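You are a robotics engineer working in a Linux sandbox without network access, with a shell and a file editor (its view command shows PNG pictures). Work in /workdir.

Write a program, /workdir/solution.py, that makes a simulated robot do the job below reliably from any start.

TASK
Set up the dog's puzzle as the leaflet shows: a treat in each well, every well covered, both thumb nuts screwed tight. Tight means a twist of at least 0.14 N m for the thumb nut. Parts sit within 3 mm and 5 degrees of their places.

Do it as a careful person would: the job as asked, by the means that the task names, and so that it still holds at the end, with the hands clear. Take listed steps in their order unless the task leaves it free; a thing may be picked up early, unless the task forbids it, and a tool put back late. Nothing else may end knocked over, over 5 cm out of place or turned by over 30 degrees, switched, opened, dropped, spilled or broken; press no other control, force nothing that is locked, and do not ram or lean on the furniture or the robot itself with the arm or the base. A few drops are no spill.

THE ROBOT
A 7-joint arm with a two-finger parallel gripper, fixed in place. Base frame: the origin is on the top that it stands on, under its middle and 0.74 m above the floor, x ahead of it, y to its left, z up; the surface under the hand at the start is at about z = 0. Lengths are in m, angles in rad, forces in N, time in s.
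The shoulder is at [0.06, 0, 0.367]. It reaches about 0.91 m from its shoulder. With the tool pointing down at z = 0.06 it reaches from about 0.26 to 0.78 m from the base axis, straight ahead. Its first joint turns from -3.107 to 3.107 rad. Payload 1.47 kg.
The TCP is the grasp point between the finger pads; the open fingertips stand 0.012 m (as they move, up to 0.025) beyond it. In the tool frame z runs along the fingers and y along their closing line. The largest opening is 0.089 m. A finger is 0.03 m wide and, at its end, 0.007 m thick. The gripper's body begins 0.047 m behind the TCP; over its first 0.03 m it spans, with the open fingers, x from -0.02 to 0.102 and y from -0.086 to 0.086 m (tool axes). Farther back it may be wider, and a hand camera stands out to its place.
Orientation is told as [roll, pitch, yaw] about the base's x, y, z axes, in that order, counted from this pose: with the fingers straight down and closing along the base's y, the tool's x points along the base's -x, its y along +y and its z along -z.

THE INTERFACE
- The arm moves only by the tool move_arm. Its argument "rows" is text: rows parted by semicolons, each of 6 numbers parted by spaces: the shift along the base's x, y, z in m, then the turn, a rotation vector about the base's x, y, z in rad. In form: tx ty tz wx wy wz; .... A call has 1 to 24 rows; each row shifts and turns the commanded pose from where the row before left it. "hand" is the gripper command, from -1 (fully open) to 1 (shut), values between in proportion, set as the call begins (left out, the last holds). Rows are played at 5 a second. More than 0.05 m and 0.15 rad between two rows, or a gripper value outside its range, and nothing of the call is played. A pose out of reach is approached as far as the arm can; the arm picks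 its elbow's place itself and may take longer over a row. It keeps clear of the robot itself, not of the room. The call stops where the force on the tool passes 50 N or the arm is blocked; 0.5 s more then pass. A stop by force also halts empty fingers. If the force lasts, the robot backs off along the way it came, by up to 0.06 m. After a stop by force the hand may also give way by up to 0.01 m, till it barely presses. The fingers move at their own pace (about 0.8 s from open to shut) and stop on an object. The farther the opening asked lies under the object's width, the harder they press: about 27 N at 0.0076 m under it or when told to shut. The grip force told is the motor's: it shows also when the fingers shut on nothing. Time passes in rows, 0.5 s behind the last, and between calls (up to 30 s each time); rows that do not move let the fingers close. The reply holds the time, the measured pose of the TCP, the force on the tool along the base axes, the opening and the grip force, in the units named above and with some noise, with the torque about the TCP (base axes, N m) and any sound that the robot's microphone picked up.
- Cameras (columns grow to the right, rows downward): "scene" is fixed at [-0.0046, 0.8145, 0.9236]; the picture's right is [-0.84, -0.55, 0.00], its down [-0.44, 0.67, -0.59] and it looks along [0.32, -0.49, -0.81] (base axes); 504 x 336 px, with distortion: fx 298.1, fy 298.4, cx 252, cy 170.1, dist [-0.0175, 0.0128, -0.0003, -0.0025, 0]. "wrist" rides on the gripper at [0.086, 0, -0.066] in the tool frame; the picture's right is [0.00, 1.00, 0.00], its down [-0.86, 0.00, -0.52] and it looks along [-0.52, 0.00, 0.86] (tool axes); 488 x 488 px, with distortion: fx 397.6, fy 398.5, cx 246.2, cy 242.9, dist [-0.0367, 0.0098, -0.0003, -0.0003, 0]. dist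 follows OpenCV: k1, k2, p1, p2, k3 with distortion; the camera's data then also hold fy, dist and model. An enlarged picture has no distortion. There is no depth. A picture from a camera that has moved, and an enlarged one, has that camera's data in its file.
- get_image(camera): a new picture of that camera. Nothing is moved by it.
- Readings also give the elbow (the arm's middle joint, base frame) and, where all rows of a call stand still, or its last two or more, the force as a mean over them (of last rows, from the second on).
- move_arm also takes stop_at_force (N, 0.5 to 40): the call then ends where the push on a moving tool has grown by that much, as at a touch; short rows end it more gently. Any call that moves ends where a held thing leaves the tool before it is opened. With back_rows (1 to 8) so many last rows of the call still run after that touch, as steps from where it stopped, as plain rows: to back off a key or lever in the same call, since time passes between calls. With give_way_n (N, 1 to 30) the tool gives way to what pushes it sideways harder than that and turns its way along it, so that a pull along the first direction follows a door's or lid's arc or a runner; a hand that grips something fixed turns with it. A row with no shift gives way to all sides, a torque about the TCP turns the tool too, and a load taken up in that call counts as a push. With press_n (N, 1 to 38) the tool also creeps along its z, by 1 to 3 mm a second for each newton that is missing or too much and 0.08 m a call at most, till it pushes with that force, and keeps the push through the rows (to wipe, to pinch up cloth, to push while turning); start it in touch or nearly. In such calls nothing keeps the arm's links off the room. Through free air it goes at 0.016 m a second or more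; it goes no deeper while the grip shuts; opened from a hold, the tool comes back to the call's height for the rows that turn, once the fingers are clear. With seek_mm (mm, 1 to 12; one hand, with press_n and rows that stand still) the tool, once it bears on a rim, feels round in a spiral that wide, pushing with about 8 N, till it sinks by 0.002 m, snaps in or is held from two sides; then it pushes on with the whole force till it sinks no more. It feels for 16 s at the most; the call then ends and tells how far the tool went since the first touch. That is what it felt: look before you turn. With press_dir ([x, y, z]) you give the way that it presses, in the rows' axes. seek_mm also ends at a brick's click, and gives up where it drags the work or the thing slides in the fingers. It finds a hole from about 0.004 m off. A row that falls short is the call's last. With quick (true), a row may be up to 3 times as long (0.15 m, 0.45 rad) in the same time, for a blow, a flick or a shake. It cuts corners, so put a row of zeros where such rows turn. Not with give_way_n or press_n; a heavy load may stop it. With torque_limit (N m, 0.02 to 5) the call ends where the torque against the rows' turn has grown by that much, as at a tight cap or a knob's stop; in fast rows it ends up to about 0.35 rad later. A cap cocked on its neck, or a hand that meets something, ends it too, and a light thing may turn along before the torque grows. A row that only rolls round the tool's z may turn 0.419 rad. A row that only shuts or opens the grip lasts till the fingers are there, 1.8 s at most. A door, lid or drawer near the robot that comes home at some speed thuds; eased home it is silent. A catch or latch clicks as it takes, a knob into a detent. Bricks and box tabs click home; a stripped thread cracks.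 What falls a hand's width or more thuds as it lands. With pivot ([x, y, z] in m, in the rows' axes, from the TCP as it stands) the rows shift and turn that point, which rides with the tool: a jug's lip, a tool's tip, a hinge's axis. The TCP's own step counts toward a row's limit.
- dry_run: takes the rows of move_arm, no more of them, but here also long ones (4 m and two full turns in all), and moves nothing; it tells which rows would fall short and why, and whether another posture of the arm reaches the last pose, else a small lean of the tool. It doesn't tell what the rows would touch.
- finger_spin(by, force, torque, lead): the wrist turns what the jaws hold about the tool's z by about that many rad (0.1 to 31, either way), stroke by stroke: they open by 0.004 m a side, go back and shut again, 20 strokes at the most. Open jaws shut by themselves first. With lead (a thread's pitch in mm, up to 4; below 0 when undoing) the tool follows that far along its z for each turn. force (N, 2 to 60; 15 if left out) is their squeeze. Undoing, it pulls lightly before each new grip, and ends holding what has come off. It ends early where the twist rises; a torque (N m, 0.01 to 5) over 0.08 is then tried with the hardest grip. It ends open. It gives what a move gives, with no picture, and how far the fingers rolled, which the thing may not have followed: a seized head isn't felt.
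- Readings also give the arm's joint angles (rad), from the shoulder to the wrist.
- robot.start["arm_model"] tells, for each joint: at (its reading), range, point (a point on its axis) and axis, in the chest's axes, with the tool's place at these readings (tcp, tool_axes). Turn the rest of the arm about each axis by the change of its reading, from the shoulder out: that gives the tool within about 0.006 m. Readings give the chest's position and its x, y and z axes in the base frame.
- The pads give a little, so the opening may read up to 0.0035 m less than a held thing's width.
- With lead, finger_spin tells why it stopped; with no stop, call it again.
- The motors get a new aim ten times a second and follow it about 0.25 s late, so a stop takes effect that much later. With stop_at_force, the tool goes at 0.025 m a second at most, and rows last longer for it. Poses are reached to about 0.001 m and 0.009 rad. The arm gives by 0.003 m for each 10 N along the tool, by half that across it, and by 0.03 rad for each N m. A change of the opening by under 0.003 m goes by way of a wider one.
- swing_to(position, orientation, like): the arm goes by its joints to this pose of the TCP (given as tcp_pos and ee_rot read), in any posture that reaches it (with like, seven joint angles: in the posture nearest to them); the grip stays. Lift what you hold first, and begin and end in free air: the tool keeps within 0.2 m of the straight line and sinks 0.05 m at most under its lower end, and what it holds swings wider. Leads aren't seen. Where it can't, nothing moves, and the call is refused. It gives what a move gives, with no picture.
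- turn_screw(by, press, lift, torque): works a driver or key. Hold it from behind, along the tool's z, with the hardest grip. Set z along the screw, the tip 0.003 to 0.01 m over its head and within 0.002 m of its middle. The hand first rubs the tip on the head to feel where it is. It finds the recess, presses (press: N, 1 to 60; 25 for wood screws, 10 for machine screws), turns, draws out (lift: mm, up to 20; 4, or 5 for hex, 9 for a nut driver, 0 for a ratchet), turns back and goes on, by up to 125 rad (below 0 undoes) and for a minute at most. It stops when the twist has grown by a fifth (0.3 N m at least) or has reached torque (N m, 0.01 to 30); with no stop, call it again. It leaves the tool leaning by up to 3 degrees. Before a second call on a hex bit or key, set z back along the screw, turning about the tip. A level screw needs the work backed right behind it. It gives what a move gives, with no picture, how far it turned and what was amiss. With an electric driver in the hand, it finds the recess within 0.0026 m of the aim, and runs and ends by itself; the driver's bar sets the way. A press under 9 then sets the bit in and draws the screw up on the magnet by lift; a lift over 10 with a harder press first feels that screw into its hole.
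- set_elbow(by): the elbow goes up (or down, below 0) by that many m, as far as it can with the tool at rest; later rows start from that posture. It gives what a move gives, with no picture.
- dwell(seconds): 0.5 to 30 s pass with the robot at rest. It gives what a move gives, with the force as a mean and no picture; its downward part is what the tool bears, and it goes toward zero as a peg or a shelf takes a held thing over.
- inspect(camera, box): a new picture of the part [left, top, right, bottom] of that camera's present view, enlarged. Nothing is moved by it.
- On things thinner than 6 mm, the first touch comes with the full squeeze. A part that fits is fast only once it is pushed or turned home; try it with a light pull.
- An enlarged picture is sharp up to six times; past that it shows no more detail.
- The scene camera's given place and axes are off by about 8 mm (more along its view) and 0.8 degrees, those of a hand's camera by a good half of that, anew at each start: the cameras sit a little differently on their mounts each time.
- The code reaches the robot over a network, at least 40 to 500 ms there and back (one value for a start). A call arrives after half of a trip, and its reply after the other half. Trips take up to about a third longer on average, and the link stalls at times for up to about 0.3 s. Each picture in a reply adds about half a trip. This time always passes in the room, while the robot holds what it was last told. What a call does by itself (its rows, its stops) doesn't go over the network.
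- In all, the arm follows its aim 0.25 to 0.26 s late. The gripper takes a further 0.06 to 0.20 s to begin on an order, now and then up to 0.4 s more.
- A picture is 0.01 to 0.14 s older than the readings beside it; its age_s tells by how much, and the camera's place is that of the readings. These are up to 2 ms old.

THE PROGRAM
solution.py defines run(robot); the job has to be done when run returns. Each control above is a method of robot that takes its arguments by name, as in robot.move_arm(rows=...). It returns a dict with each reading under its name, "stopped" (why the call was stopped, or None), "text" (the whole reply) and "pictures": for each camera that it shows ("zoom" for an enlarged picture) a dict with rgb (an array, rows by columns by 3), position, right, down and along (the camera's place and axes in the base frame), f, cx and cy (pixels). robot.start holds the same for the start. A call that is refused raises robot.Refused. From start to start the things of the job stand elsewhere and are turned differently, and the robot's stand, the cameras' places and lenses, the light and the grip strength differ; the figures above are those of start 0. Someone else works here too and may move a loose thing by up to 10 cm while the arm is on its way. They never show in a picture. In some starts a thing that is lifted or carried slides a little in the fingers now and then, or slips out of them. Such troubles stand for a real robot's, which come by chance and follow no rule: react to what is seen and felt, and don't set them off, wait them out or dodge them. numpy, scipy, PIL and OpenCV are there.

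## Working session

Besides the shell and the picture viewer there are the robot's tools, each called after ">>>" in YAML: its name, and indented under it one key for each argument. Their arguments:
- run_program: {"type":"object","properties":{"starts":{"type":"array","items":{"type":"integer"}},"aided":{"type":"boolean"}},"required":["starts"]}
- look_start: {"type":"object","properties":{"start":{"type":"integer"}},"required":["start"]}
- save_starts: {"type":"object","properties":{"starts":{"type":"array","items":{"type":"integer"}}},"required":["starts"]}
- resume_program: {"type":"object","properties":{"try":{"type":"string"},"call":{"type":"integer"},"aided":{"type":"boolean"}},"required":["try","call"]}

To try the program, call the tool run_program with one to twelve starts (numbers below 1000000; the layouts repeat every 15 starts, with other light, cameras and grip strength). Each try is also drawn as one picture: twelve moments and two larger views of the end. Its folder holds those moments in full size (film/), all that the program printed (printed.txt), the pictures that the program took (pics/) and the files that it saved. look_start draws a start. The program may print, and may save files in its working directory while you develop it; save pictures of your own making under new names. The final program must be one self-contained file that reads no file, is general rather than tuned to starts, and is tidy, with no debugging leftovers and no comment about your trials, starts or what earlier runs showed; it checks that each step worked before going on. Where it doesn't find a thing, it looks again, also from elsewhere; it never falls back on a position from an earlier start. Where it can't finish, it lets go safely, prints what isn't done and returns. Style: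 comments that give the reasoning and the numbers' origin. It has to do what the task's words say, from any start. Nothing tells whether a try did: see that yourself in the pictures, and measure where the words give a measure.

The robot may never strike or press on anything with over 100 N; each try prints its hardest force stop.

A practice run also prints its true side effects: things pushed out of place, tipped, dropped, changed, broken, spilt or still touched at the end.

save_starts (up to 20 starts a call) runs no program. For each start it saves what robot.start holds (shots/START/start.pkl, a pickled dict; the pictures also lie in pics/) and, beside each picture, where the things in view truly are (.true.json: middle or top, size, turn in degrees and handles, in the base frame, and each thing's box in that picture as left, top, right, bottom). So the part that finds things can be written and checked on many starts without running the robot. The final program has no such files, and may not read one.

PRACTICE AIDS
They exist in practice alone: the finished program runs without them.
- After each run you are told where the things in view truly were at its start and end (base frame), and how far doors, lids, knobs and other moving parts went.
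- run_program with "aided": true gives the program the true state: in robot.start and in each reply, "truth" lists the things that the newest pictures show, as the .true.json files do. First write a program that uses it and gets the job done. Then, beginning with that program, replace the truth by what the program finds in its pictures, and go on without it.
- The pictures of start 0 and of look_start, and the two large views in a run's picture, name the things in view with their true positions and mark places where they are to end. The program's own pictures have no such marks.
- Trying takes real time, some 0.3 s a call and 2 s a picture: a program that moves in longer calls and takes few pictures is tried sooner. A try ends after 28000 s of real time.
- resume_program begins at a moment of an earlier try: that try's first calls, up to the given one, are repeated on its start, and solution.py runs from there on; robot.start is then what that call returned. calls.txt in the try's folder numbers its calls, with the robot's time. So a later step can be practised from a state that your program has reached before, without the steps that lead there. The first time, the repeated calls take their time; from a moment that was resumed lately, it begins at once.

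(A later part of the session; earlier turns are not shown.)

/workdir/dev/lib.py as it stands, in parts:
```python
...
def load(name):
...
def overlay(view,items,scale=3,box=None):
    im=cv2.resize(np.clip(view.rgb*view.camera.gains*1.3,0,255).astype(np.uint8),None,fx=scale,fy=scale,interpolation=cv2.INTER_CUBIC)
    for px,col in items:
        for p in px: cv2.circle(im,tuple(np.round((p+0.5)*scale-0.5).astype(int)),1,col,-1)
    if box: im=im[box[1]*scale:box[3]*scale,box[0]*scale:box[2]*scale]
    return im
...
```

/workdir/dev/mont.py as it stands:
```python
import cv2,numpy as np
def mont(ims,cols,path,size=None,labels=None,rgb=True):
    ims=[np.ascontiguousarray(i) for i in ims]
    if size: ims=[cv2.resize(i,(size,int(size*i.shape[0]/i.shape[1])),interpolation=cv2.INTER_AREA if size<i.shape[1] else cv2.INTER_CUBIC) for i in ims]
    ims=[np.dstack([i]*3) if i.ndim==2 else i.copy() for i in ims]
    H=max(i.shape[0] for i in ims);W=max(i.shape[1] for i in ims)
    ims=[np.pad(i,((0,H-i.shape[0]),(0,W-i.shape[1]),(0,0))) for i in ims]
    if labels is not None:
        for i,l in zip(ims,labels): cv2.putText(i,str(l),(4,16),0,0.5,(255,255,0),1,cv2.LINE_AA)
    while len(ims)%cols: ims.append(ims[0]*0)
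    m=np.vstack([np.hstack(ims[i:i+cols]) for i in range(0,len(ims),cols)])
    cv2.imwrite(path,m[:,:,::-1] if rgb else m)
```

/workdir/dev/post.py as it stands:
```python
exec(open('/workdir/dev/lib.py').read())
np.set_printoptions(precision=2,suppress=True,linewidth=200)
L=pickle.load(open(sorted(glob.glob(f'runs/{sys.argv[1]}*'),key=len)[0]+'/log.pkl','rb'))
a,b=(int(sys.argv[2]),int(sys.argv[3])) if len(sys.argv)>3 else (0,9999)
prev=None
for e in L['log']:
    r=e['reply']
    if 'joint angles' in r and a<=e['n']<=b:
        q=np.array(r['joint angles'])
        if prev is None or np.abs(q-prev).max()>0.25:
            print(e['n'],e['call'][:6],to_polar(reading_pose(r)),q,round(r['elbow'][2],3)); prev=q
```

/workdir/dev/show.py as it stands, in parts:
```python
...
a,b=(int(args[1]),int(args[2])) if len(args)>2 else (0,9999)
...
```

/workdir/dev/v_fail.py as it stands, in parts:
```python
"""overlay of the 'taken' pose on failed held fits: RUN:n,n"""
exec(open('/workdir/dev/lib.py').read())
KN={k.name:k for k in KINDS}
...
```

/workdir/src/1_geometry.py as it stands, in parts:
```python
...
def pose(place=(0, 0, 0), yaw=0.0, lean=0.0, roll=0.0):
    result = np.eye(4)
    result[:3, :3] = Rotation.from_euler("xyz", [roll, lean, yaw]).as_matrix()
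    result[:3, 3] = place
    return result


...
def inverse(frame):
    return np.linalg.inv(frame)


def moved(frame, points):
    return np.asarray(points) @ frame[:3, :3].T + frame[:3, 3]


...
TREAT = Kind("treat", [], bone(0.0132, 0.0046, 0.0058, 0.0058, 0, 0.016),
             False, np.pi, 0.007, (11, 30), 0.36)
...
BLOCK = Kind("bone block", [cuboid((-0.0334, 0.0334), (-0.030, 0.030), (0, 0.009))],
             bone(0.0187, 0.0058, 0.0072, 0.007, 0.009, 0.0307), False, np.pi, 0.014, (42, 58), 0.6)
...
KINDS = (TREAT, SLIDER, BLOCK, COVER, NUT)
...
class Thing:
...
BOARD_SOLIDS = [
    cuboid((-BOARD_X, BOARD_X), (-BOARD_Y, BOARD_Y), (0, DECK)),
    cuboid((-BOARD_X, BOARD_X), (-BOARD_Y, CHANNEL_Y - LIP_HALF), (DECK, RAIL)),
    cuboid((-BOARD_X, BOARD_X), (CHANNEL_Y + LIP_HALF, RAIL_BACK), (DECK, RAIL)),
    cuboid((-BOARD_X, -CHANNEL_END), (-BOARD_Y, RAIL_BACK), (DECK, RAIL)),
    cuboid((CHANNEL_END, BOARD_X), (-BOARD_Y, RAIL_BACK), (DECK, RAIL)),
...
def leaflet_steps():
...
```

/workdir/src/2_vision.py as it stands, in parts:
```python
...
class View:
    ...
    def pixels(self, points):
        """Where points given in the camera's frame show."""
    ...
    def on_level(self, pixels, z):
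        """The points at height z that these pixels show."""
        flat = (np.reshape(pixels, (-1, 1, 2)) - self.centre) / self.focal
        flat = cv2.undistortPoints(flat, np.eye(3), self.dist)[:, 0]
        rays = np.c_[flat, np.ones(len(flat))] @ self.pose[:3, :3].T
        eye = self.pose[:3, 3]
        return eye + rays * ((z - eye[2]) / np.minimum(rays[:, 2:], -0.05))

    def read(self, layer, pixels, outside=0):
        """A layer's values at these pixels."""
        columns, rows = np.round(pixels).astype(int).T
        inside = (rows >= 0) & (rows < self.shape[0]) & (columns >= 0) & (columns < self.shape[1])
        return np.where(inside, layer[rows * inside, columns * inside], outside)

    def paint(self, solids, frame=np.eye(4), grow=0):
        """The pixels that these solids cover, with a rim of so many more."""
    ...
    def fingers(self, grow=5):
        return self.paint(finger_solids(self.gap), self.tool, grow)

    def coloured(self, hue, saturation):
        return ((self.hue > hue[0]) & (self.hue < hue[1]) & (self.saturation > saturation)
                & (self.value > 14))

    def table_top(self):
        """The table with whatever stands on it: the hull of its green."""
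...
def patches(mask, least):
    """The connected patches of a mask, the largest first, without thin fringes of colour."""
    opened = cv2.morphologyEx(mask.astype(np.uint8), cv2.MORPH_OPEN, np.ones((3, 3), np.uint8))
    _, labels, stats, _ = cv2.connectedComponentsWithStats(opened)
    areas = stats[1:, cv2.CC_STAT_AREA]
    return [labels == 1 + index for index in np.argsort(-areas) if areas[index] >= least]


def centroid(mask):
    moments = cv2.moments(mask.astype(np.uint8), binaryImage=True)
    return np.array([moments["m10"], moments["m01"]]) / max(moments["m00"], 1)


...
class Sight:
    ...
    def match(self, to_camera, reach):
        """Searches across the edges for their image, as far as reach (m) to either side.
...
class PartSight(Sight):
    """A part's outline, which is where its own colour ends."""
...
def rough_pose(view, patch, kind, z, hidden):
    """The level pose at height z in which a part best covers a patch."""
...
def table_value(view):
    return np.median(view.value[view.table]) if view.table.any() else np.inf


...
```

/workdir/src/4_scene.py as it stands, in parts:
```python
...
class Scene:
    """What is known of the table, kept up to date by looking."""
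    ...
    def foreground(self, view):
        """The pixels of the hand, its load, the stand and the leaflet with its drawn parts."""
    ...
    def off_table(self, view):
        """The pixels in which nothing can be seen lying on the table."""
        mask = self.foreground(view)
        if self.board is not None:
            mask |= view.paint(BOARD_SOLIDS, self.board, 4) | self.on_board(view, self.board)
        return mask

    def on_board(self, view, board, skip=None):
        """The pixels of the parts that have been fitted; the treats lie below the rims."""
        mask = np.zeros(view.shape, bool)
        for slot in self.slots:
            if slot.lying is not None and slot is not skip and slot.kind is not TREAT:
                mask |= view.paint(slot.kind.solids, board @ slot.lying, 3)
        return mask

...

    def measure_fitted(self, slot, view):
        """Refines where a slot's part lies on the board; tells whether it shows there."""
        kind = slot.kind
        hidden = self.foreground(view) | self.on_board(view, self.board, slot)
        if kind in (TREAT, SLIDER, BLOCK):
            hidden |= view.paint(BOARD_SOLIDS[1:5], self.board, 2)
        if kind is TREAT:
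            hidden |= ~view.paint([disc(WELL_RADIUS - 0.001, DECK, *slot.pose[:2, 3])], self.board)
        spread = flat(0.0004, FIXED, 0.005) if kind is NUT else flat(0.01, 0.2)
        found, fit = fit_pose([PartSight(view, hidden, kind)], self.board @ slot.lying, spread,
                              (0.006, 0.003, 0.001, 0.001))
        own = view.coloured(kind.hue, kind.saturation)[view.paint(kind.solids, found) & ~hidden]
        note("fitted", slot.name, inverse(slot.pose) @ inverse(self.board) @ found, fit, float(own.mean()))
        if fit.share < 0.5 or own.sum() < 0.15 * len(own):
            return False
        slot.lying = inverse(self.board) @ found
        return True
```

>>> run_program:
  starts: [25,28,29,30,20,27,23,36,26,32,33,37]
  aided: true

```text
start 25: the program ran to its end; ended at 1082 s after 472 calls; force stops 0; side effects: none; picture: runs/024_start25/film.png
truly, at the start (base frame, m): puzzle board middle [0.328, 0.301, 0.025], turned -7.0 degrees; bone treat middle [0.188, 0.123, 0.008], turned -164.0 degrees; bone treat middle [0.268, 0.439, 0.008], turned 22.0 degrees; bone treat middle [0.195, 0.485, 0.008], turned -83.0 degrees; bone treat middle [-0.006, 0.294, 0.012], turned 71.0 degrees; bone treat middle [0.016, 0.377, 0.012], turned -124.0 degrees; puzzle slider middle [0.524, 0.121, 0.014], turned 84.0 degrees; swing cover middle [0.722, 0.18, 0.015], turned 48.0 degrees; puzzle slider middle [0.388, 0.106, 0.014], turned 39.0 degrees; swing cover middle [0.709, 0.394, 0.015], turned 18.0 degrees; bone block middle [0.585, 0.367, 0.016], turned -55.0 degrees; thumb nut middle [-0.02, 0.516, 0.008], turned 61.0 degrees; thumb nut middle [0.065, 0.477, 0.008], turned 43.0 degrees
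truly, at the end (base frame, m): puzzle board middle [0.328, 0.3, 0.025], turned -7.0 degrees; puzzle slider middle [0.39, 0.248, 0.046], turned 173.0 degrees; swing cover middle [0.397, 0.332, 0.047], turned 173.0 degrees; puzzle slider middle [0.255, 0.266, 0.046], turned -7.0 degrees; swing cover middle [0.269, 0.349, 0.047], turned -8.0 degrees; bone block middle [0.323, 0.257, 0.048], turned -7.0 degrees; thumb nut middle [0.437, 0.328, 0.049], turned 19.0 degrees; thumb nut middle [0.229, 0.355, 0.049], turned 62.0 degrees; treat tray middle [0.05, 0.305, 0.005], turned 0.0 degrees; dog puzzle leaflet middle [0.25, 0.624, 0.133], turned 0.0 degrees
190 setback the slider has been moved
291 setback stopped in row 19: the held thing left the tool; the commanded pose is now the measured one
The puzzle is set up.

start 28: the program ran to its end; ended at 522 s after 320 calls; force stops 0; side effects: none; picture: runs/024_start28/film.png
truly, at the start (base frame, m): puzzle board middle [0.35, 0.25, 0.025], turned 0.0 degrees; bone treat middle [0.398, 0.079, 0.008], turned 42.0 degrees; bone treat middle [0.27, 0.04, 0.008], turned 172.0 degrees; bone treat middle [0.052, 0.308, 0.012], turned 43.0 degrees; bone treat middle [0.323, 0.375, 0.008], turned -141.0 degrees; bone treat middle [0.156, 0.391, 0.008], turned -131.0 degrees; puzzle slider middle [0.539, 0.074, 0.014], turned 148.0 degrees; swing cover middle [0.706, 0.206, 0.015], turned -46.0 degrees; puzzle slider middle [0.556, 0.221, 0.014], turned 21.0 degrees; swing cover middle [0.789, 0.381, 0.015], turned 23.0 degrees; bone block middle [0.591, 0.35, 0.016], turned 48.0 degrees; thumb nut middle [0.235, 0.387, 0.008], turned -44.0 degrees; thumb nut middle [0.034, 0.467, 0.008],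 turned 43.0 degrees
truly, at the end (base frame, m): puzzle board middle [0.35, 0.25, 0.025], turned 0.0 degrees; bone treat middle [0.418, 0.207, 0.017], turned -1.0 degrees; bone treat middle [0.311, 0.292, 0.017], turned -180.0 degrees; bone treat middle [0.052, 0.308, 0.012], turned 43.0 degrees; bone treat middle [0.282, 0.207, 0.017], turned -180.0 degrees; bone treat middle [0.35, 0.207, 0.017], turned 180.0 degrees; puzzle slider middle [0.539, 0.074, 0.014], turned 148.0 degrees; swing cover middle [0.706, 0.206, 0.015], turned -46.0 degrees; puzzle slider middle [0.556, 0.221, 0.014], turned 21.0 degrees; swing cover middle [0.789, 0.381, 0.015], turned 23.0 degrees; bone block middle [0.591, 0.35, 0.016], turned 48.0 degrees; thumb nut middle [0.235, 0.387, 0.008], turned -44.0 degrees; thumb nut middle [0.034, 0.467, 0.008], turned 43.0 degrees; treat tray middle [0.076, 0.281, 0.005], turned -13.0 degrees; dog puzzle leaflet middle [0.299, 0.55, 0.133], turned 4.0 degrees
159 setback the treat was not found where it had been
189 setback the arm fell short
191 setback the arm fell short
195 setback the treat was not found where it had been
226 setback the treat was not found where it had been
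256 setback the treat was not found where it had been
288 setback the treat was not found where it had been
319 setback the treat was not found where it had been
Stopped: the treat was not found where it had been. Not done: treat in the back right well, left slider, right slider, bone block, left swing cover, right swing cover, left thumb nut, right thumb nut

start 29: the program ran to its end; ended at 1108 s after 449 calls; force stops 0; side effects: none; picture: runs/024_start29/film.png
truly, at the start (base frame, m): puzzle board middle [0.297, -0.307, 0.025], turned -90.0 degrees; bone treat middle [0.448, -0.279, 0.008], turned 137.0 degrees; bone treat middle [0.276, -0.015, 0.012], turned -72.0 degrees; bone treat middle [0.457, -0.118, 0.008], turned -56.0 degrees; bone treat middle [0.372, -0.086, 0.012], turned -154.0 degrees; bone treat middle [0.35, 0.081, 0.008], turned -36.0 degrees; puzzle slider middle [0.298, -0.689, 0.014], turned -149.0 degrees; swing cover middle [0.079, -0.586, 0.015], turned 18.0 degrees; puzzle slider middle [0.228, -0.529, 0.014], turned 6.0 degrees; swing cover middle [0.466, -0.563, 0.015], turned 46.0 degrees; bone block middle [0.446, -0.404, 0.016], turned 11.0 degrees; thumb nut middle [0.281, 0.129, 0.008], turned -93.0 degrees; thumb nut middle [0.468, 0.108, 0.008], turned 168.0 degrees; dog puzzle leaflet middle [0.615, -0.224, 0.133], turned -92.0 degrees; treat tray middle [0.287, -0.062, 0.005], turned -83.0 degrees
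truly, at the end (base frame, m): puzzle board middle [0.296, -0.307, 0.025], turned -90.0 degrees; puzzle slider middle [0.253, -0.375, 0.046], turned -90.0 degrees; swing cover middle [0.337, -0.372, 0.047], turned 90.0 degrees; puzzle slider middle [0.253, -0.239, 0.046], turned 90.0 degrees; swing cover middle [0.338, -0.242, 0.047], turned -90.0 degrees; bone block middle [0.253, -0.308, 0.048], turned -90.0 degrees; thumb nut middle [0.337, -0.412, 0.049], turned -136.0 degrees; thumb nut middle [0.338, -0.202, 0.049], turned 158.0 degrees; treat tray middle [0.288, -0.064, 0.005], turned -83.0 degrees; dog puzzle leaflet middle [0.615, -0.224, 0.133], turned -92.0 degrees
The puzzle is set up.

start 30: the program ran to its end; ended at 781 s after 388 calls; force stops 0; side effects: none; picture: runs/024_start30/film.png
truly, at the start (base frame, m): puzzle board middle [0.3, 0.297, 0.025], turned -89.0 degrees; bone treat middle [0.223, 0.683, 0.008], turned 106.0 degrees; bone treat middle [0.155, 0.23, 0.008], turned 106.0 degrees; bone treat middle [0.222, 0.552, 0.012], turned 90.0 degrees; bone treat middle [0.157, 0.383, 0.008], turned -61.0 degrees; bone treat middle [0.144, 0.493, 0.008], turned 103.0 degrees; puzzle slider middle [0.449, -0.118, 0.014], turned 28.0 degrees; swing cover middle [0.179, -0.131, 0.015], turned 22.0 degrees; puzzle slider middle [0.212, 0.048, 0.014], turned 122.0 degrees; swing cover middle [0.411, 0.042, 0.015], turned 57.0 degrees; bone block middle [0.463, 0.222, 0.016], turned -95.0 degrees; thumb nut middle [0.418, 0.679, 0.008], turned -134.0 degrees; thumb nut middle [0.476, 0.461, 0.008], turned -92.0 degrees; dog puzzle leaflet middle [0.621, 0.376, 0.133], turned -90.0 degrees
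truly, at the end (base frame, m): puzzle board middle [0.3, 0.297, 0.025], turned -89.0 degrees; bone treat middle [0.342, 0.338, 0.017], turned 91.0 degrees; bone treat middle [0.343, 0.258, 0.017], turned -89.0 degrees; puzzle slider middle [0.257, 0.363, 0.046], turned 91.0 degrees; swing cover middle [0.179, -0.131, 0.015], turned 22.0 degrees; puzzle slider middle [0.258, 0.229, 0.046], turned 91.0 degrees; swing cover middle [0.411, 0.042, 0.015], turned 57.0 degrees; bone block middle [0.258, 0.297, 0.048], turned -89.0 degrees; thumb nut middle [0.418, 0.679, 0.008], turned -134.0 degrees; thumb nut middle [0.476, 0.461, 0.008], turned -92.0 degrees
49 setback the arm fell short
61 setback the arm fell short
307 setback the bone block is not where it was put
Stopped: no bone block was found. Not done: bone block, left swing cover, right swing cover, left thumb nut, right thumb nut

start 20: the program ran to its end; ended at 1324 s after 561 calls; force stops 0; side effects: none; picture: runs/024_start20/film.png
truly, at the start (base frame, m): puzzle board middle [0.224, -0.267, 0.025], turned -167.0 degrees; bone treat middle [0.397, 0.135, 0.008], turned -110.0 degrees; bone treat middle [0.159, -0.059, 0.008], turned -33.0 degrees; bone treat middle [0.295, 0.092, 0.008], turned 9.0 degrees; bone treat middle [0.314, -0.001, 0.012], turned -95.0 degrees; bone treat middle [0.479, -0.131, 0.008], turned -11.0 degrees; puzzle slider middle [0.246, -0.504, 0.014], turned -60.0 degrees; swing cover middle [0.182, -0.774, 0.015], turned 140.0 degrees; puzzle slider middle [0.442, -0.229, 0.014], turned 26.0 degrees; swing cover middle [0.498, -0.631, 0.015], turned 30.0 degrees; bone block middle [0.385, -0.457, 0.016], turned -50.0 degrees; thumb nut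 middle [0.494, 0.05, 0.008], turned -98.0 degrees; thumb nut middle [0.489, 0.172, 0.008], turned 136.0 degrees; dog puzzle leaflet middle [0.624, -0.25, 0.133], turned -90.0 degrees; treat tray middle [0.305, -0.05, 0.005], turned -90.0 degrees
truly, at the end (base frame, m): puzzle board middle [0.22, -0.261, 0.025], turned -168.0 degrees; puzzle slider middle [0.146, -0.233, 0.046], turned 11.0 degrees; swing cover middle [0.165, -0.316, 0.047], turned 11.0 degrees; puzzle slider middle [0.278, -0.206, 0.046], turned 12.0 degrees; swing cover middle [0.292, -0.289, 0.047], turned -168.0 degrees; bone block middle [0.212, -0.22, 0.048], turned 12.0 degrees; thumb nut middle [0.331, -0.282, 0.049], turned -123.0 degrees; thumb nut middle [0.125, -0.324, 0.049], turned 87.0 degrees; treat tray middle [0.305, -0.05, 0.005], turned -90.0 degrees; dog puzzle leaflet middle [0.624, -0.25, 0.133], turned -90.0 degrees
50 setback the treat cannot be reached
61 setback the treat cannot be reached
185 setback the arm fell short
The puzzle is set up.

start 27: the program ran to its end; ended at 1327 s after 503 calls; force stops 0; side effects: none; picture: runs/024_start27/film.png
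truly, at the start (base frame, m): puzzle board middle [0.443, -0.145, 0.025], turned 41.0 degrees; bone treat middle [0.294, 0.033, 0.012], turned 116.0 degrees; bone treat middle [0.368, 0.084, 0.008], turned 170.0 degrees; bone treat middle [0.176, -0.159, 0.008], turned 180.0 degrees; bone treat middle [0.291, -0.303, 0.008], turned 143.0 degrees; bone treat middle [0.179, 0.119, 0.008], turned -46.0 degrees; puzzle slider middle [0.496, -0.389, 0.014], turned 51.0 degrees; swing cover middle [0.572, -0.53, 0.015], turned -87.0 degrees; puzzle slider middle [0.605, -0.352, 0.014], turned 15.0 degrees; swing cover middle [0.755, -0.322, 0.015], turned 15.0 degrees; bone block middle [0.641, -0.189, 0.016], turned -165.0 degrees; thumb nut middle [0.419, 0.032, 0.008], turned -15.0 degrees; thumb nut middle [0.362, 0.162, 0.008], turned -52.0 degrees; treat tray middle [0.251, -0.032, 0.005], turned -45.0 degrees
truly, at the end (base frame, m): puzzle board middle [0.442, -0.145, 0.025], turned 42.0 degrees; puzzle slider middle [0.42, -0.222, 0.046], turned 42.0 degrees; swing cover middle [0.366, -0.156, 0.047], turned 42.0 degrees; puzzle slider middle [0.521, -0.132, 0.046], turned 42.0 degrees; swing cover middle [0.463, -0.07, 0.047], turned -138.0 degrees; bone block middle [0.471, -0.177, 0.048], turned -138.0 degrees; thumb nut middle [0.336, -0.183, 0.049], turned 53.0 degrees; thumb nut middle [0.493, -0.044, 0.049], turned 38.0 degrees; treat tray middle [0.251, -0.032, 0.005], turned -45.0 degrees; dog puzzle leaflet middle [0.617, 0.056, 0.133], turned -45.0 degrees
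solution.py:1344: RuntimeWarning: Mean of empty slice.
  note("fitted", slot.name, inverse(slot.pose) @ inverse(self.board) @ found, fit, float(own.mean()))
  ret = ret.dtype.type(ret / rcount)
The puzzle is set up.

start 23: the program ran to its end; ended at 1408 s after 523 calls; force stops 0; side effects: none; picture: runs/024_start23/film.png
truly, at the start (base frame, m): puzzle board middle [0.325, -0.278, 0.025], turned -91.0 degrees; bone treat middle [0.304, -0.065, 0.012], turned -159.0 degrees; bone treat middle [0.103, -0.228, 0.008], turned 119.0 degrees; bone treat middle [0.385, 0.001, 0.012], turned -78.0 degrees; bone treat middle [0.452, -0.168, 0.008], turned -78.0 degrees; puzzle slider middle [0.473, -0.327, 0.014], turned 63.0 degrees; swing cover middle [0.063, -0.491, 0.015], turned -2.0 degrees; puzzle slider middle [0.231, -0.592, 0.014], turned 176.0 degrees; swing cover middle [0.426, -0.639, 0.015], turned -18.0 degrees; bone block middle [0.574, -0.532, 0.016], turned 5.0 degrees; thumb nut middle [0.288, 0.088, 0.008], turned -5.0 degrees; treat tray middle [0.305, -0.05, 0.005], turned -90.0 degrees
truly, at the end (base frame, m): puzzle board middle [0.325, -0.278, 0.025], turned -91.0 degrees; puzzle slider middle [0.283, -0.209, 0.046], turned 89.0 degrees; swing cover middle [0.367, -0.214, 0.047], turned -91.0 degrees; puzzle slider middle [0.281, -0.345, 0.046], turned -91.0 degrees; swing cover middle [0.366, -0.343, 0.047], turned 90.0 degrees; bone block middle [0.282, -0.278, 0.048], turned -91.0 degrees; thumb nut middle [0.365, -0.384, 0.049], turned -166.0 degrees; treat tray middle [0.305, -0.05, 0.005], turned -90.0 degrees; dog puzzle leaflet middle [0.624, -0.25, 0.133], turned -90.0 degrees
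The puzzle is set up.

start 36: the program ran to its end; ended at 1188 s after 480 calls; force stops 0; side effects: none; picture: runs/024_start36/film.png
truly, at the start (base frame, m): puzzle board middle [0.539, -0.247, 0.025], turned -54.0 degrees; bone treat middle [0.364, 0.078, 0.012], turned -178.0 degrees; bone treat middle [0.493, 0.15, 0.008], turned 156.0 degrees; bone treat middle [0.214, 0.21, 0.008], turned 151.0 degrees; bone treat middle [0.418, 0.34, 0.008], turned 130.0 degrees; bone treat middle [0.443, 0.201, 0.008], turned -2.0 degrees; puzzle slider middle [0.751, -0.332, 0.014], turned 30.0 degrees; swing cover middle [0.647, -0.489, 0.015], turned -17.0 degrees; puzzle slider middle [0.516, 0.059, 0.014], turned 93.0 degrees; swing cover middle [0.63, -0.009, 0.015], turned -66.0 degrees; bone block middle [0.443, -0.003, 0.016], turned 38.0 degrees; thumb nut middle [0.2, -0.118, 0.008], turned 1.0 degrees; thumb nut middle [0.294, -0.168, 0.008], turned 62.0 degrees; treat tray middle [0.336, 0.1, 0.005], turned -47.0 degrees; dog puzzle leaflet middle [0.652, 0.217, 0.133], turned -46.0 degrees
truly, at the end (base frame, m): puzzle board middle [0.538, -0.246, 0.025], turned -54.0 degrees; puzzle slider middle [0.463, -0.217, 0.046], turned -54.0 degrees; swing cover middle [0.61, -0.274, 0.047], turned 126.0 degrees; puzzle slider middle [0.544, -0.326, 0.046], turned 126.0 degrees; swing cover middle [0.533, -0.17, 0.047], turned -54.0 degrees; bone block middle [0.503, -0.272, 0.048], turned -54.0 degrees; thumb nut middle [0.634, -0.306, 0.049], turned 107.0 degrees; thumb nut middle [0.51, -0.137, 0.049], turned 172.0 degrees; treat tray middle [0.336, 0.1, 0.005], turned -47.0 degrees; dog puzzle leaflet middle [0.652,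 0.217, 0.133], turned -46.0 degrees
solution.py:1344: RuntimeWarning: Mean of empty slice.
  note("fitted", slot.name, inverse(slot.pose) @ inverse(self.board) @ found, fit, float(own.mean()))
  ret = ret.dtype.type(ret / rcount)
The puzzle is set up.

start 26: the program ran to its end; ended at 1094 s after 431 calls; force stops 0; side effects: none; picture: runs/024_start26/film.png
truly, at the start (base frame, m): puzzle board middle [0.436, 0.342, 0.025], turned 92.0 degrees; bone treat middle [0.093, 0.458, 0.008], turned 26.0 degrees; bone treat middle [0.127, 0.229, 0.012], turned 171.0 degrees; bone treat middle [0.27, 0.131, 0.008], turned 146.0 degrees; bone treat middle [0.274, 0.324, 0.008], turned -179.0 degrees; bone treat middle [0.284, 0.396, 0.008], turned 147.0 degrees; puzzle slider middle [0.595, 0.085, 0.014], turned 71.0 degrees; swing cover middle [0.738, 0.161, 0.015], turned -154.0 degrees; puzzle slider middle [0.624, 0.302, 0.014], turned 98.0 degrees; swing cover middle [0.729, 0.452, 0.015], turned -163.0 degrees; bone block middle [0.582, 0.43, 0.016], turned 75.0 degrees; thumb nut middle [-0.06, 0.365, 0.008], turned 126.0 degrees; thumb nut middle [0.155, 0.439, 0.008], turned 105.0 degrees; dog puzzle leaflet middle [0.377, 0.605, 0.133], turned -2.0 degrees; treat tray middle [0.104, 0.251, 0.005], turned 12.0 degrees
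truly, at the end (base frame, m): puzzle board middle [0.435, 0.342, 0.025], turned 92.0 degrees; puzzle slider middle [0.476, 0.411, 0.046], turned 93.0 degrees; swing cover middle [0.392, 0.406, 0.047], turned -88.0 degrees; puzzle slider middle [0.481, 0.275, 0.046], turned 92.0 degrees; swing cover middle [0.396, 0.276, 0.047], turned 92.0 degrees; bone block middle [0.479, 0.344, 0.048], turned 92.0 degrees; thumb nut middle [0.39, 0.445, 0.049], turned 159.0 degrees; thumb nut middle [0.397, 0.236, 0.049], turned 115.0 degrees; dog puzzle leaflet middle [0.377, 0.605, 0.133], turned -2.0 degrees; treat tray middle [0.104, 0.251, 0.005], turned 12.0 degrees
The puzzle is set up.

start 32: the program ran to its end; ended at 1130 s after 482 calls; force stops 0; side effects: none; picture: runs/024_start32/film.png
truly, at the start (base frame, m): puzzle board middle [0.389, -0.035, 0.025], turned -45.0 degrees; bone treat middle [0.234, 0.386, 0.008], turned 41.0 degrees; bone treat middle [0.365, 0.203, 0.008], turned -178.0 degrees; bone treat middle [0.184, -0.169, 0.008], turned -88.0 degrees; bone treat middle [0.401, 0.134, 0.008], turned 49.0 degrees; bone treat middle [0.542, 0.029, 0.008], turned 81.0 degrees; puzzle slider middle [0.39, -0.241, 0.014], turned -52.0 degrees; swing cover middle [0.809, -0.273, 0.015], turned -169.0 degrees; puzzle slider middle [0.514, -0.208, 0.014], turned -105.0 degrees; swing cover middle [0.792, -0.108, 0.015], turned -169.0 degrees; bone block middle [0.632, -0.075, 0.016], turned 20.0 degrees; thumb nut middle [0.356, 0.272, 0.008], turned -46.0 degrees
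truly, at the end (base frame, m): puzzle board middle [0.389, -0.034, 0.025], turned -46.0 degrees; puzzle slider middle [0.311, -0.016, 0.046], turned -46.0 degrees; swing cover middle [0.464, -0.051, 0.047], turned 136.0 degrees; puzzle slider middle [0.405, -0.111, 0.046], turned -45.0 degrees; swing cover middle [0.373, 0.042, 0.047], turned -46.0 degrees; bone block middle [0.358, -0.063, 0.048], turned -46.0 degrees; thumb nut middle [0.493, -0.08, 0.049], turned -133.0 degrees; thumb nut middle [0.345, 0.07, 0.049], turned -83.0 degrees; treat tray middle [0.216, 0.145, 0.005], turned -45.0 degrees; dog puzzle leaflet middle [0.617, 0.197, 0.133], turned -45.0 degrees
solution.py:1344: RuntimeWarning: Mean of empty slice.
  note("fitted", slot.name, inverse(slot.pose) @ inverse(self.board) @ found, fit, float(own.mean()))
  ret = ret.dtype.type(ret / rcount)
The puzzle is set up.

start 33: the program ran to its end; ended at 1103 s after 448 calls; force stops 0; side effects: none; picture: runs/024_start33/film.png
truly, at the start (base frame, m): puzzle board middle [0.443, -0.147, 0.025], turned -46.0 degrees; bone treat middle [0.381, 0.237, 0.008], turned 162.0 degrees; bone treat middle [0.228, 0.047, 0.012], turned -50.0 degrees; bone treat middle [0.197, -0.139, 0.008], turned 139.0 degrees; bone treat middle [0.334, 0.055, 0.012], turned 23.0 degrees; bone treat middle [0.279, -0.191, 0.008], turned -173.0 degrees; puzzle slider middle [0.32, -0.313, 0.014], turned 86.0 degrees; swing cover middle [0.577, -0.409, 0.015], turned -115.0 degrees; puzzle slider middle [0.726, -0.17, 0.014], turned 17.0 degrees; swing cover middle [0.707, -0.298, 0.015], turned 155.0 degrees; bone block middle [0.492, 0.018, 0.016], turned -65.0 degrees; thumb nut middle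 [0.444, 0.114, 0.008], turned 124.0 degrees; thumb nut middle [0.193, 0.212, 0.008], turned -171.0 degrees; dog puzzle leaflet middle [0.618, 0.123, 0.133], turned -45.0 degrees; treat tray middle [0.251, 0.039, 0.005], turned -45.0 degrees
truly, at the end (base frame, m): puzzle board middle [0.441, -0.148, 0.025], turned -46.0 degrees; puzzle slider middle [0.363, -0.129, 0.046], turned 134.0 degrees; swing cover middle [0.517, -0.165, 0.047], turned 133.0 degrees; puzzle slider middle [0.457, -0.227, 0.046], turned -46.0 degrees; swing cover middle [0.427, -0.072, 0.047], turned -46.0 degrees; bone block middle [0.411, -0.178, 0.048], turned -46.0 degrees; thumb nut middle [0.399, -0.044, 0.049], turned -30.0 degrees; thumb nut middle [0.545, -0.195, 0.049], turned -151.0 degrees; dog puzzle leaflet middle [0.618, 0.123, 0.133], turned -45.0 degrees; treat tray middle [0.251, 0.039, 0.005], turned -45.0 degrees
solution.py:1344: RuntimeWarning: Mean of empty slice.
  note("fitted", slot.name, inverse(slot.pose) @ inverse(self.board) @ found, fit, float(own.mean()))
  ret = ret.dtype.type(ret / rcount)
The puzzle is set up.

start 37: the program ran to its end; ended at 1068 s after 453 calls; force stops 0; side effects: none; picture: runs/024_start37/film.png
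truly, at the start (base frame, m): puzzle board middle [0.453, -0.117, 0.025], turned -45.0 degrees; bone treat middle [0.207, 0.28, 0.008], turned 136.0 degrees; bone treat middle [0.265, 0.074, 0.012], turned -62.0 degrees; bone treat middle [0.501, 0.021, 0.008], turned 94.0 degrees; bone treat middle [0.311, -0.026, 0.008], turned 50.0 degrees; bone treat middle [0.587, -0.023, 0.008], turned -141.0 degrees; puzzle slider middle [0.32, -0.203, 0.014], turned -150.0 degrees; swing cover middle [0.571, -0.452, 0.015], turned -101.0 degrees; puzzle slider middle [0.382, -0.362, 0.014], turned 91.0 degrees; swing cover middle [0.708, -0.296, 0.015], turned -145.0 degrees; bone block middle [0.672, -0.106, 0.016], turned 0.0 degrees; thumb nut middle [0.171, 0.12, 0.008], turned -58.0 degrees; thumb nut middle [0.381, 0.237, 0.008], turned -66.0 degrees; dog puzzle leaflet middle [0.66, 0.155, 0.133], turned -46.0 degrees; treat tray middle [0.286, 0.074, 0.005], turned -45.0 degrees
truly, at the end (base frame, m): puzzle board middle [0.452, -0.116, 0.025], turned -45.0 degrees; puzzle slider middle [0.373, -0.097, 0.046], turned -45.0 degrees; swing cover middle [0.528, -0.133, 0.047], turned 134.0 degrees; puzzle slider middle [0.469, -0.194, 0.046], turned 134.0 degrees; swing cover middle [0.436, -0.041, 0.047], turned -46.0 degrees; bone block middle [0.422, -0.147, 0.048], turned -45.0 degrees; thumb nut middle [0.556, -0.161, 0.049], turned -4.0 degrees; thumb nut middle [0.408, -0.012, 0.049], turned -29.0 degrees; treat tray middle [0.286, 0.074, 0.005], turned -45.0 degrees; dog puzzle leaflet middle [0.66, 0.155, 0.133], turned -46.0 degrees
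solution.py:1344: RuntimeWarning: Mean of empty slice.
  note("fitted", slot.name, inverse(slot.pose) @ inverse(self.board) @ found, fit, float(own.mean()))
  ret = ret.dtype.type(ret / rcount)
The puzzle is set up.
```

```bash
cd /workdir && cat >> dev/lib.py <<'EOF'
KN={k.name:k for k in KINDS}
def restore(L,cam,V,c):
    """a Scene in the state of a logged case, and the call's arguments"""
    sc=Scene.__new__(Scene); sc.camera=cam; cam.mount=c['mount']; cam.gains=c['gains']
    sc.slots=leaflet_steps(); sc.leaflet=c['leaflet']; sc.board=c['board']; sc.taken=c['taken']
    for s,(l,t,d) in zip(sc.slots,c['slots']): s.lying,s.tight,s.done=(None if l is None else l.copy()),t,d
    def un(a):
        if a[0]=='view': return V[a[1]]
        if a[0]=='slot': return [s for s in sc.slots if s.name==a[1]][0]
        if a[0]=='thing': return Thing(KN[a[1]],a[2].copy(),a[3])
        if a[0]=='kind': return KN[a[1]]
        if a[0]=='list': return [un(x) for x in a[1]]
        return a[1]
    sc.held=un(c['held']); sc.loose=un(c['loose'])
    return sc,un(c['args'])
def case(name,n,what):
    L,cam,V=load(name)
    return restore(L,cam,V,[c for c in L['cases'] if c['n']==n and c['name']==what][0])
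EOF
python3 dev/show.py 024_start28 150 200 -p -k=measure,setback,rim | cut -c1-150 | head; python3 dev/show.py 024_start28 185 192 -c -q | cut -c1-190; python3 dev/post.py 024_start28 180 196;  python3 dev/show.py 024_start28 150 200 -p -q
```

```text
159 setback the treat was not found where it had been
189 setback the arm fell short
191 setback the arm fell short
195 setback the treat was not found where it had been
185 move_arm ['travel', 'survey', 'search'] {'rows': 10} [ -20.7 -350.8  418. ] [0.5, -0.2, 0.8] 0.0279 
186 get_image ['_picture', 'survey', 'search'] {'camera': 'wrist'} taken   
187 set_elbow ['travel', 'look_at', 'examine'] {'by': 0.3} [ -20.8 -350.9  418.1] [0.2, 0.6, 0.6] 0.0279 
188 dry_run ['travel', 'look_at', 'examine'] {'rows': 24} every row is in reach   
189 move_arm ['travel', 'look_at', 'examine'] {'rows': 24} [ 376.2 -110.2  314.5] [0.0, -0.3, 0.3] 0.0279 
190 dry_run ['travel', 'look_at', 'examine'] {'rows': 23} every row is in reach   
191 move_arm ['travel', 'look_at', 'examine'] {'rows': 24} [ 73.3 312.3 170.9] [0.0, -0.3, 0.3] 0.0279 
192 set_elbow ['travel', 'look_at', 'examine'] {'by': 0.3} [ 73.8 312.5 171.1] [0.2, -0.1, 0.1] 0.0279 
181 move_a [-1.29  0.36  0.42  0.    0.25  0.  ] [-0.26 -0.89 -0.69  2.36 -0.66  1.34  0.58] 0.583
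183 set_el [-1.29  0.36  0.42  0.    0.25  0.  ] [-0.82 -0.67 -0.35  2.39 -0.28  1.14  0.24] 0.627
185 move_a [-1.8   0.36  0.42 -0.    0.25 -0.  ] [-0.89 -0.82 -0.64  2.37 -0.57  1.27  0.5 ] 0.599
189 move_a [-0.34  0.33  0.31  0.51  0.29  0.  ] [ 0.15 -0.76 -0.55  2.72 -0.31  0.85 -0.32] 0.612
191 move_a [ 1.53  0.31  0.17 -1.13  0.15 -0.  ] [ 0.95 -0.32  0.72  2.84  0.14  0.5   1.13] 0.659
192 set_el [ 1.53  0.31  0.17 -1.13  0.15 -0.  ] [ 1.31 -0.26  0.3   2.84 -0.13  0.5   1.32] 0.66
```

View /workdir/my/show.png

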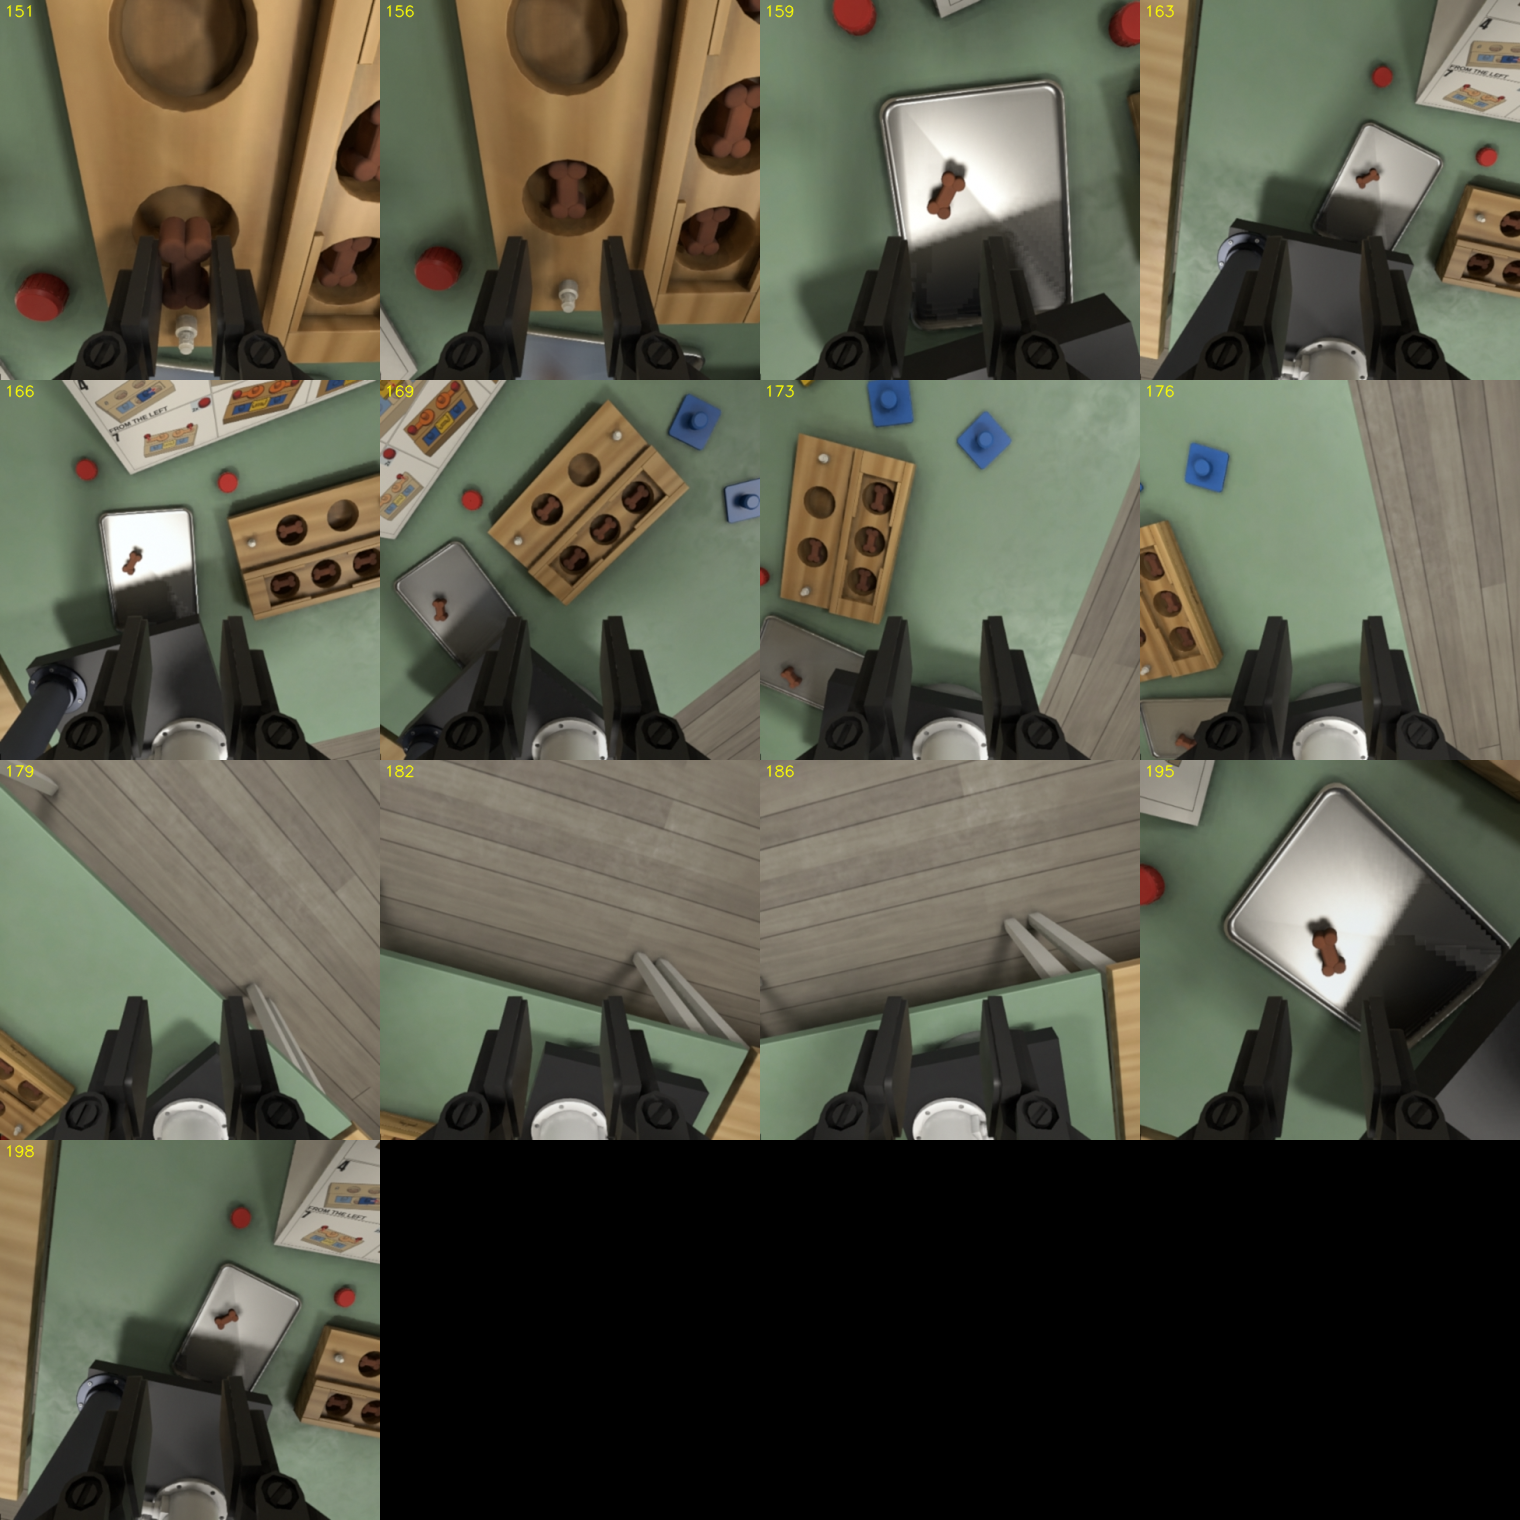

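```bash
cd /workdir && cat > /tmp/t.py <<'EOF'
exec(open("/workdir/dev/lib.py").read())
L,cam,V=load('024_start28')
for n in (159,195,226):
    sc,(v,)=restore(L,cam,V,[c for c in L['cases'] if c['n']==n and c['name']=='notice'][0])
    hidden=sc.off_table(v)|v.fingers(); allowed=v.table_top()&~hidden
    for patch in patches(v.coloured(TREAT.hue,TREAT.saturation)&allowed,25):
        place=v.on_level(centroid(patch),0.01)[0]; size=v.paint(TREAT.solids,pose((*place[:2],0))).sum()
        print(n,1000*place,patch.sum()/size,np.median(v.saturation[patch]),np.median(v.value[patch]),table_value(v),np.median(v.hue[patch]),rough_pose(v,patch,TREAT,0,hidden).match)
L,cam,V=load('024_start30'); ims=[]
for c in L['cases']:
    if c['name']=='measure_fitted' and c['args'][1][0][1]=='bone block':
        sc,(slot,v)=restore(L,cam,V,c)
        hidden=sc.foreground(v)|sc.on_board(v,sc.board,slot)|v.paint(BOARD_SOLIDS[1:5],sc.board,2)
        s=PartSight(v,hidden,BLOCK); T=inverse(v.pose)@sc.board@slot.lying
        pts,found,nor,clear=s.match(T,0.003); print(c['n'],len(pts),clear.sum())
        ims.append(overlay(v,[(v.pixels(moved(T,pts)),(0,255,0)),(found[clear],(255,0,255))],scale=2))
mont(ims,2,'my/show.png',size=700)
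EOF
python3 /tmp/t.py; python3 dev/show.py 024_start30 285 310 -k=fitted,lowered,track,pushed
```

```text
159 [ 52.1 308.6  10. ] 0.8437689969604864 0.5447249 114.76033 112.41913 21.594608 0.8586484810911346
195 [ 51.9 309.   10. ] 0.8195664909197422 0.5371801 104.00934 97.764755 21.901756 0.8292682926829268
226 [ 52.5 308.4  10. ] 0.9186785260482846 0.54995066 102.94876 101.01123 21.507763 0.8949658172778123
226 [220.  396.5  10. ] 0.016853932584269662 0.6620928 44.08126 101.01123 14.741196 0.017241379310344827
290 0 0
294 0 0
301 15 0
307 0 0
285 track [300.2 296.9  -0.2][  0.    0.  -89.3] s0.96/m0.4
287 lowered [ 0.6 -0.2  0.8] [-0.6 -0.2 -0.4] stopped in row 16: the force on the tool changed by as much as was ask
290 track [299.8 297.1  -0.2][  0.    0.  -89.4] s1.0/m0.32
290 fitted bone block [-0.  0.  0.][  0.   0. 180.] s0.0/m2.0 0.9879
294 track [300.8 296.8  -0.2][ -0.    0.  -89.3] s1.0/m0.35
294 fitted bone block [ 0. -0.  0.][  0.   0. 180.] s0.0/m2.0 0.9673
301 track [300.3 297.3  -0.2][ -0.    0.  -89.3] s1.0/m0.22
301 fitted bone block [ 0. -0.  0.][  0.   0. 180.] s0.0/m2.0 0.9846
307 track [301.1 296.9  -0.2][ -0.    0.  -89.4] s0.99/m0.48
307 fitted bone block [ 0. -0.  0.][  0.   0. 180.] s0.0/m2.0 0.9317
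```

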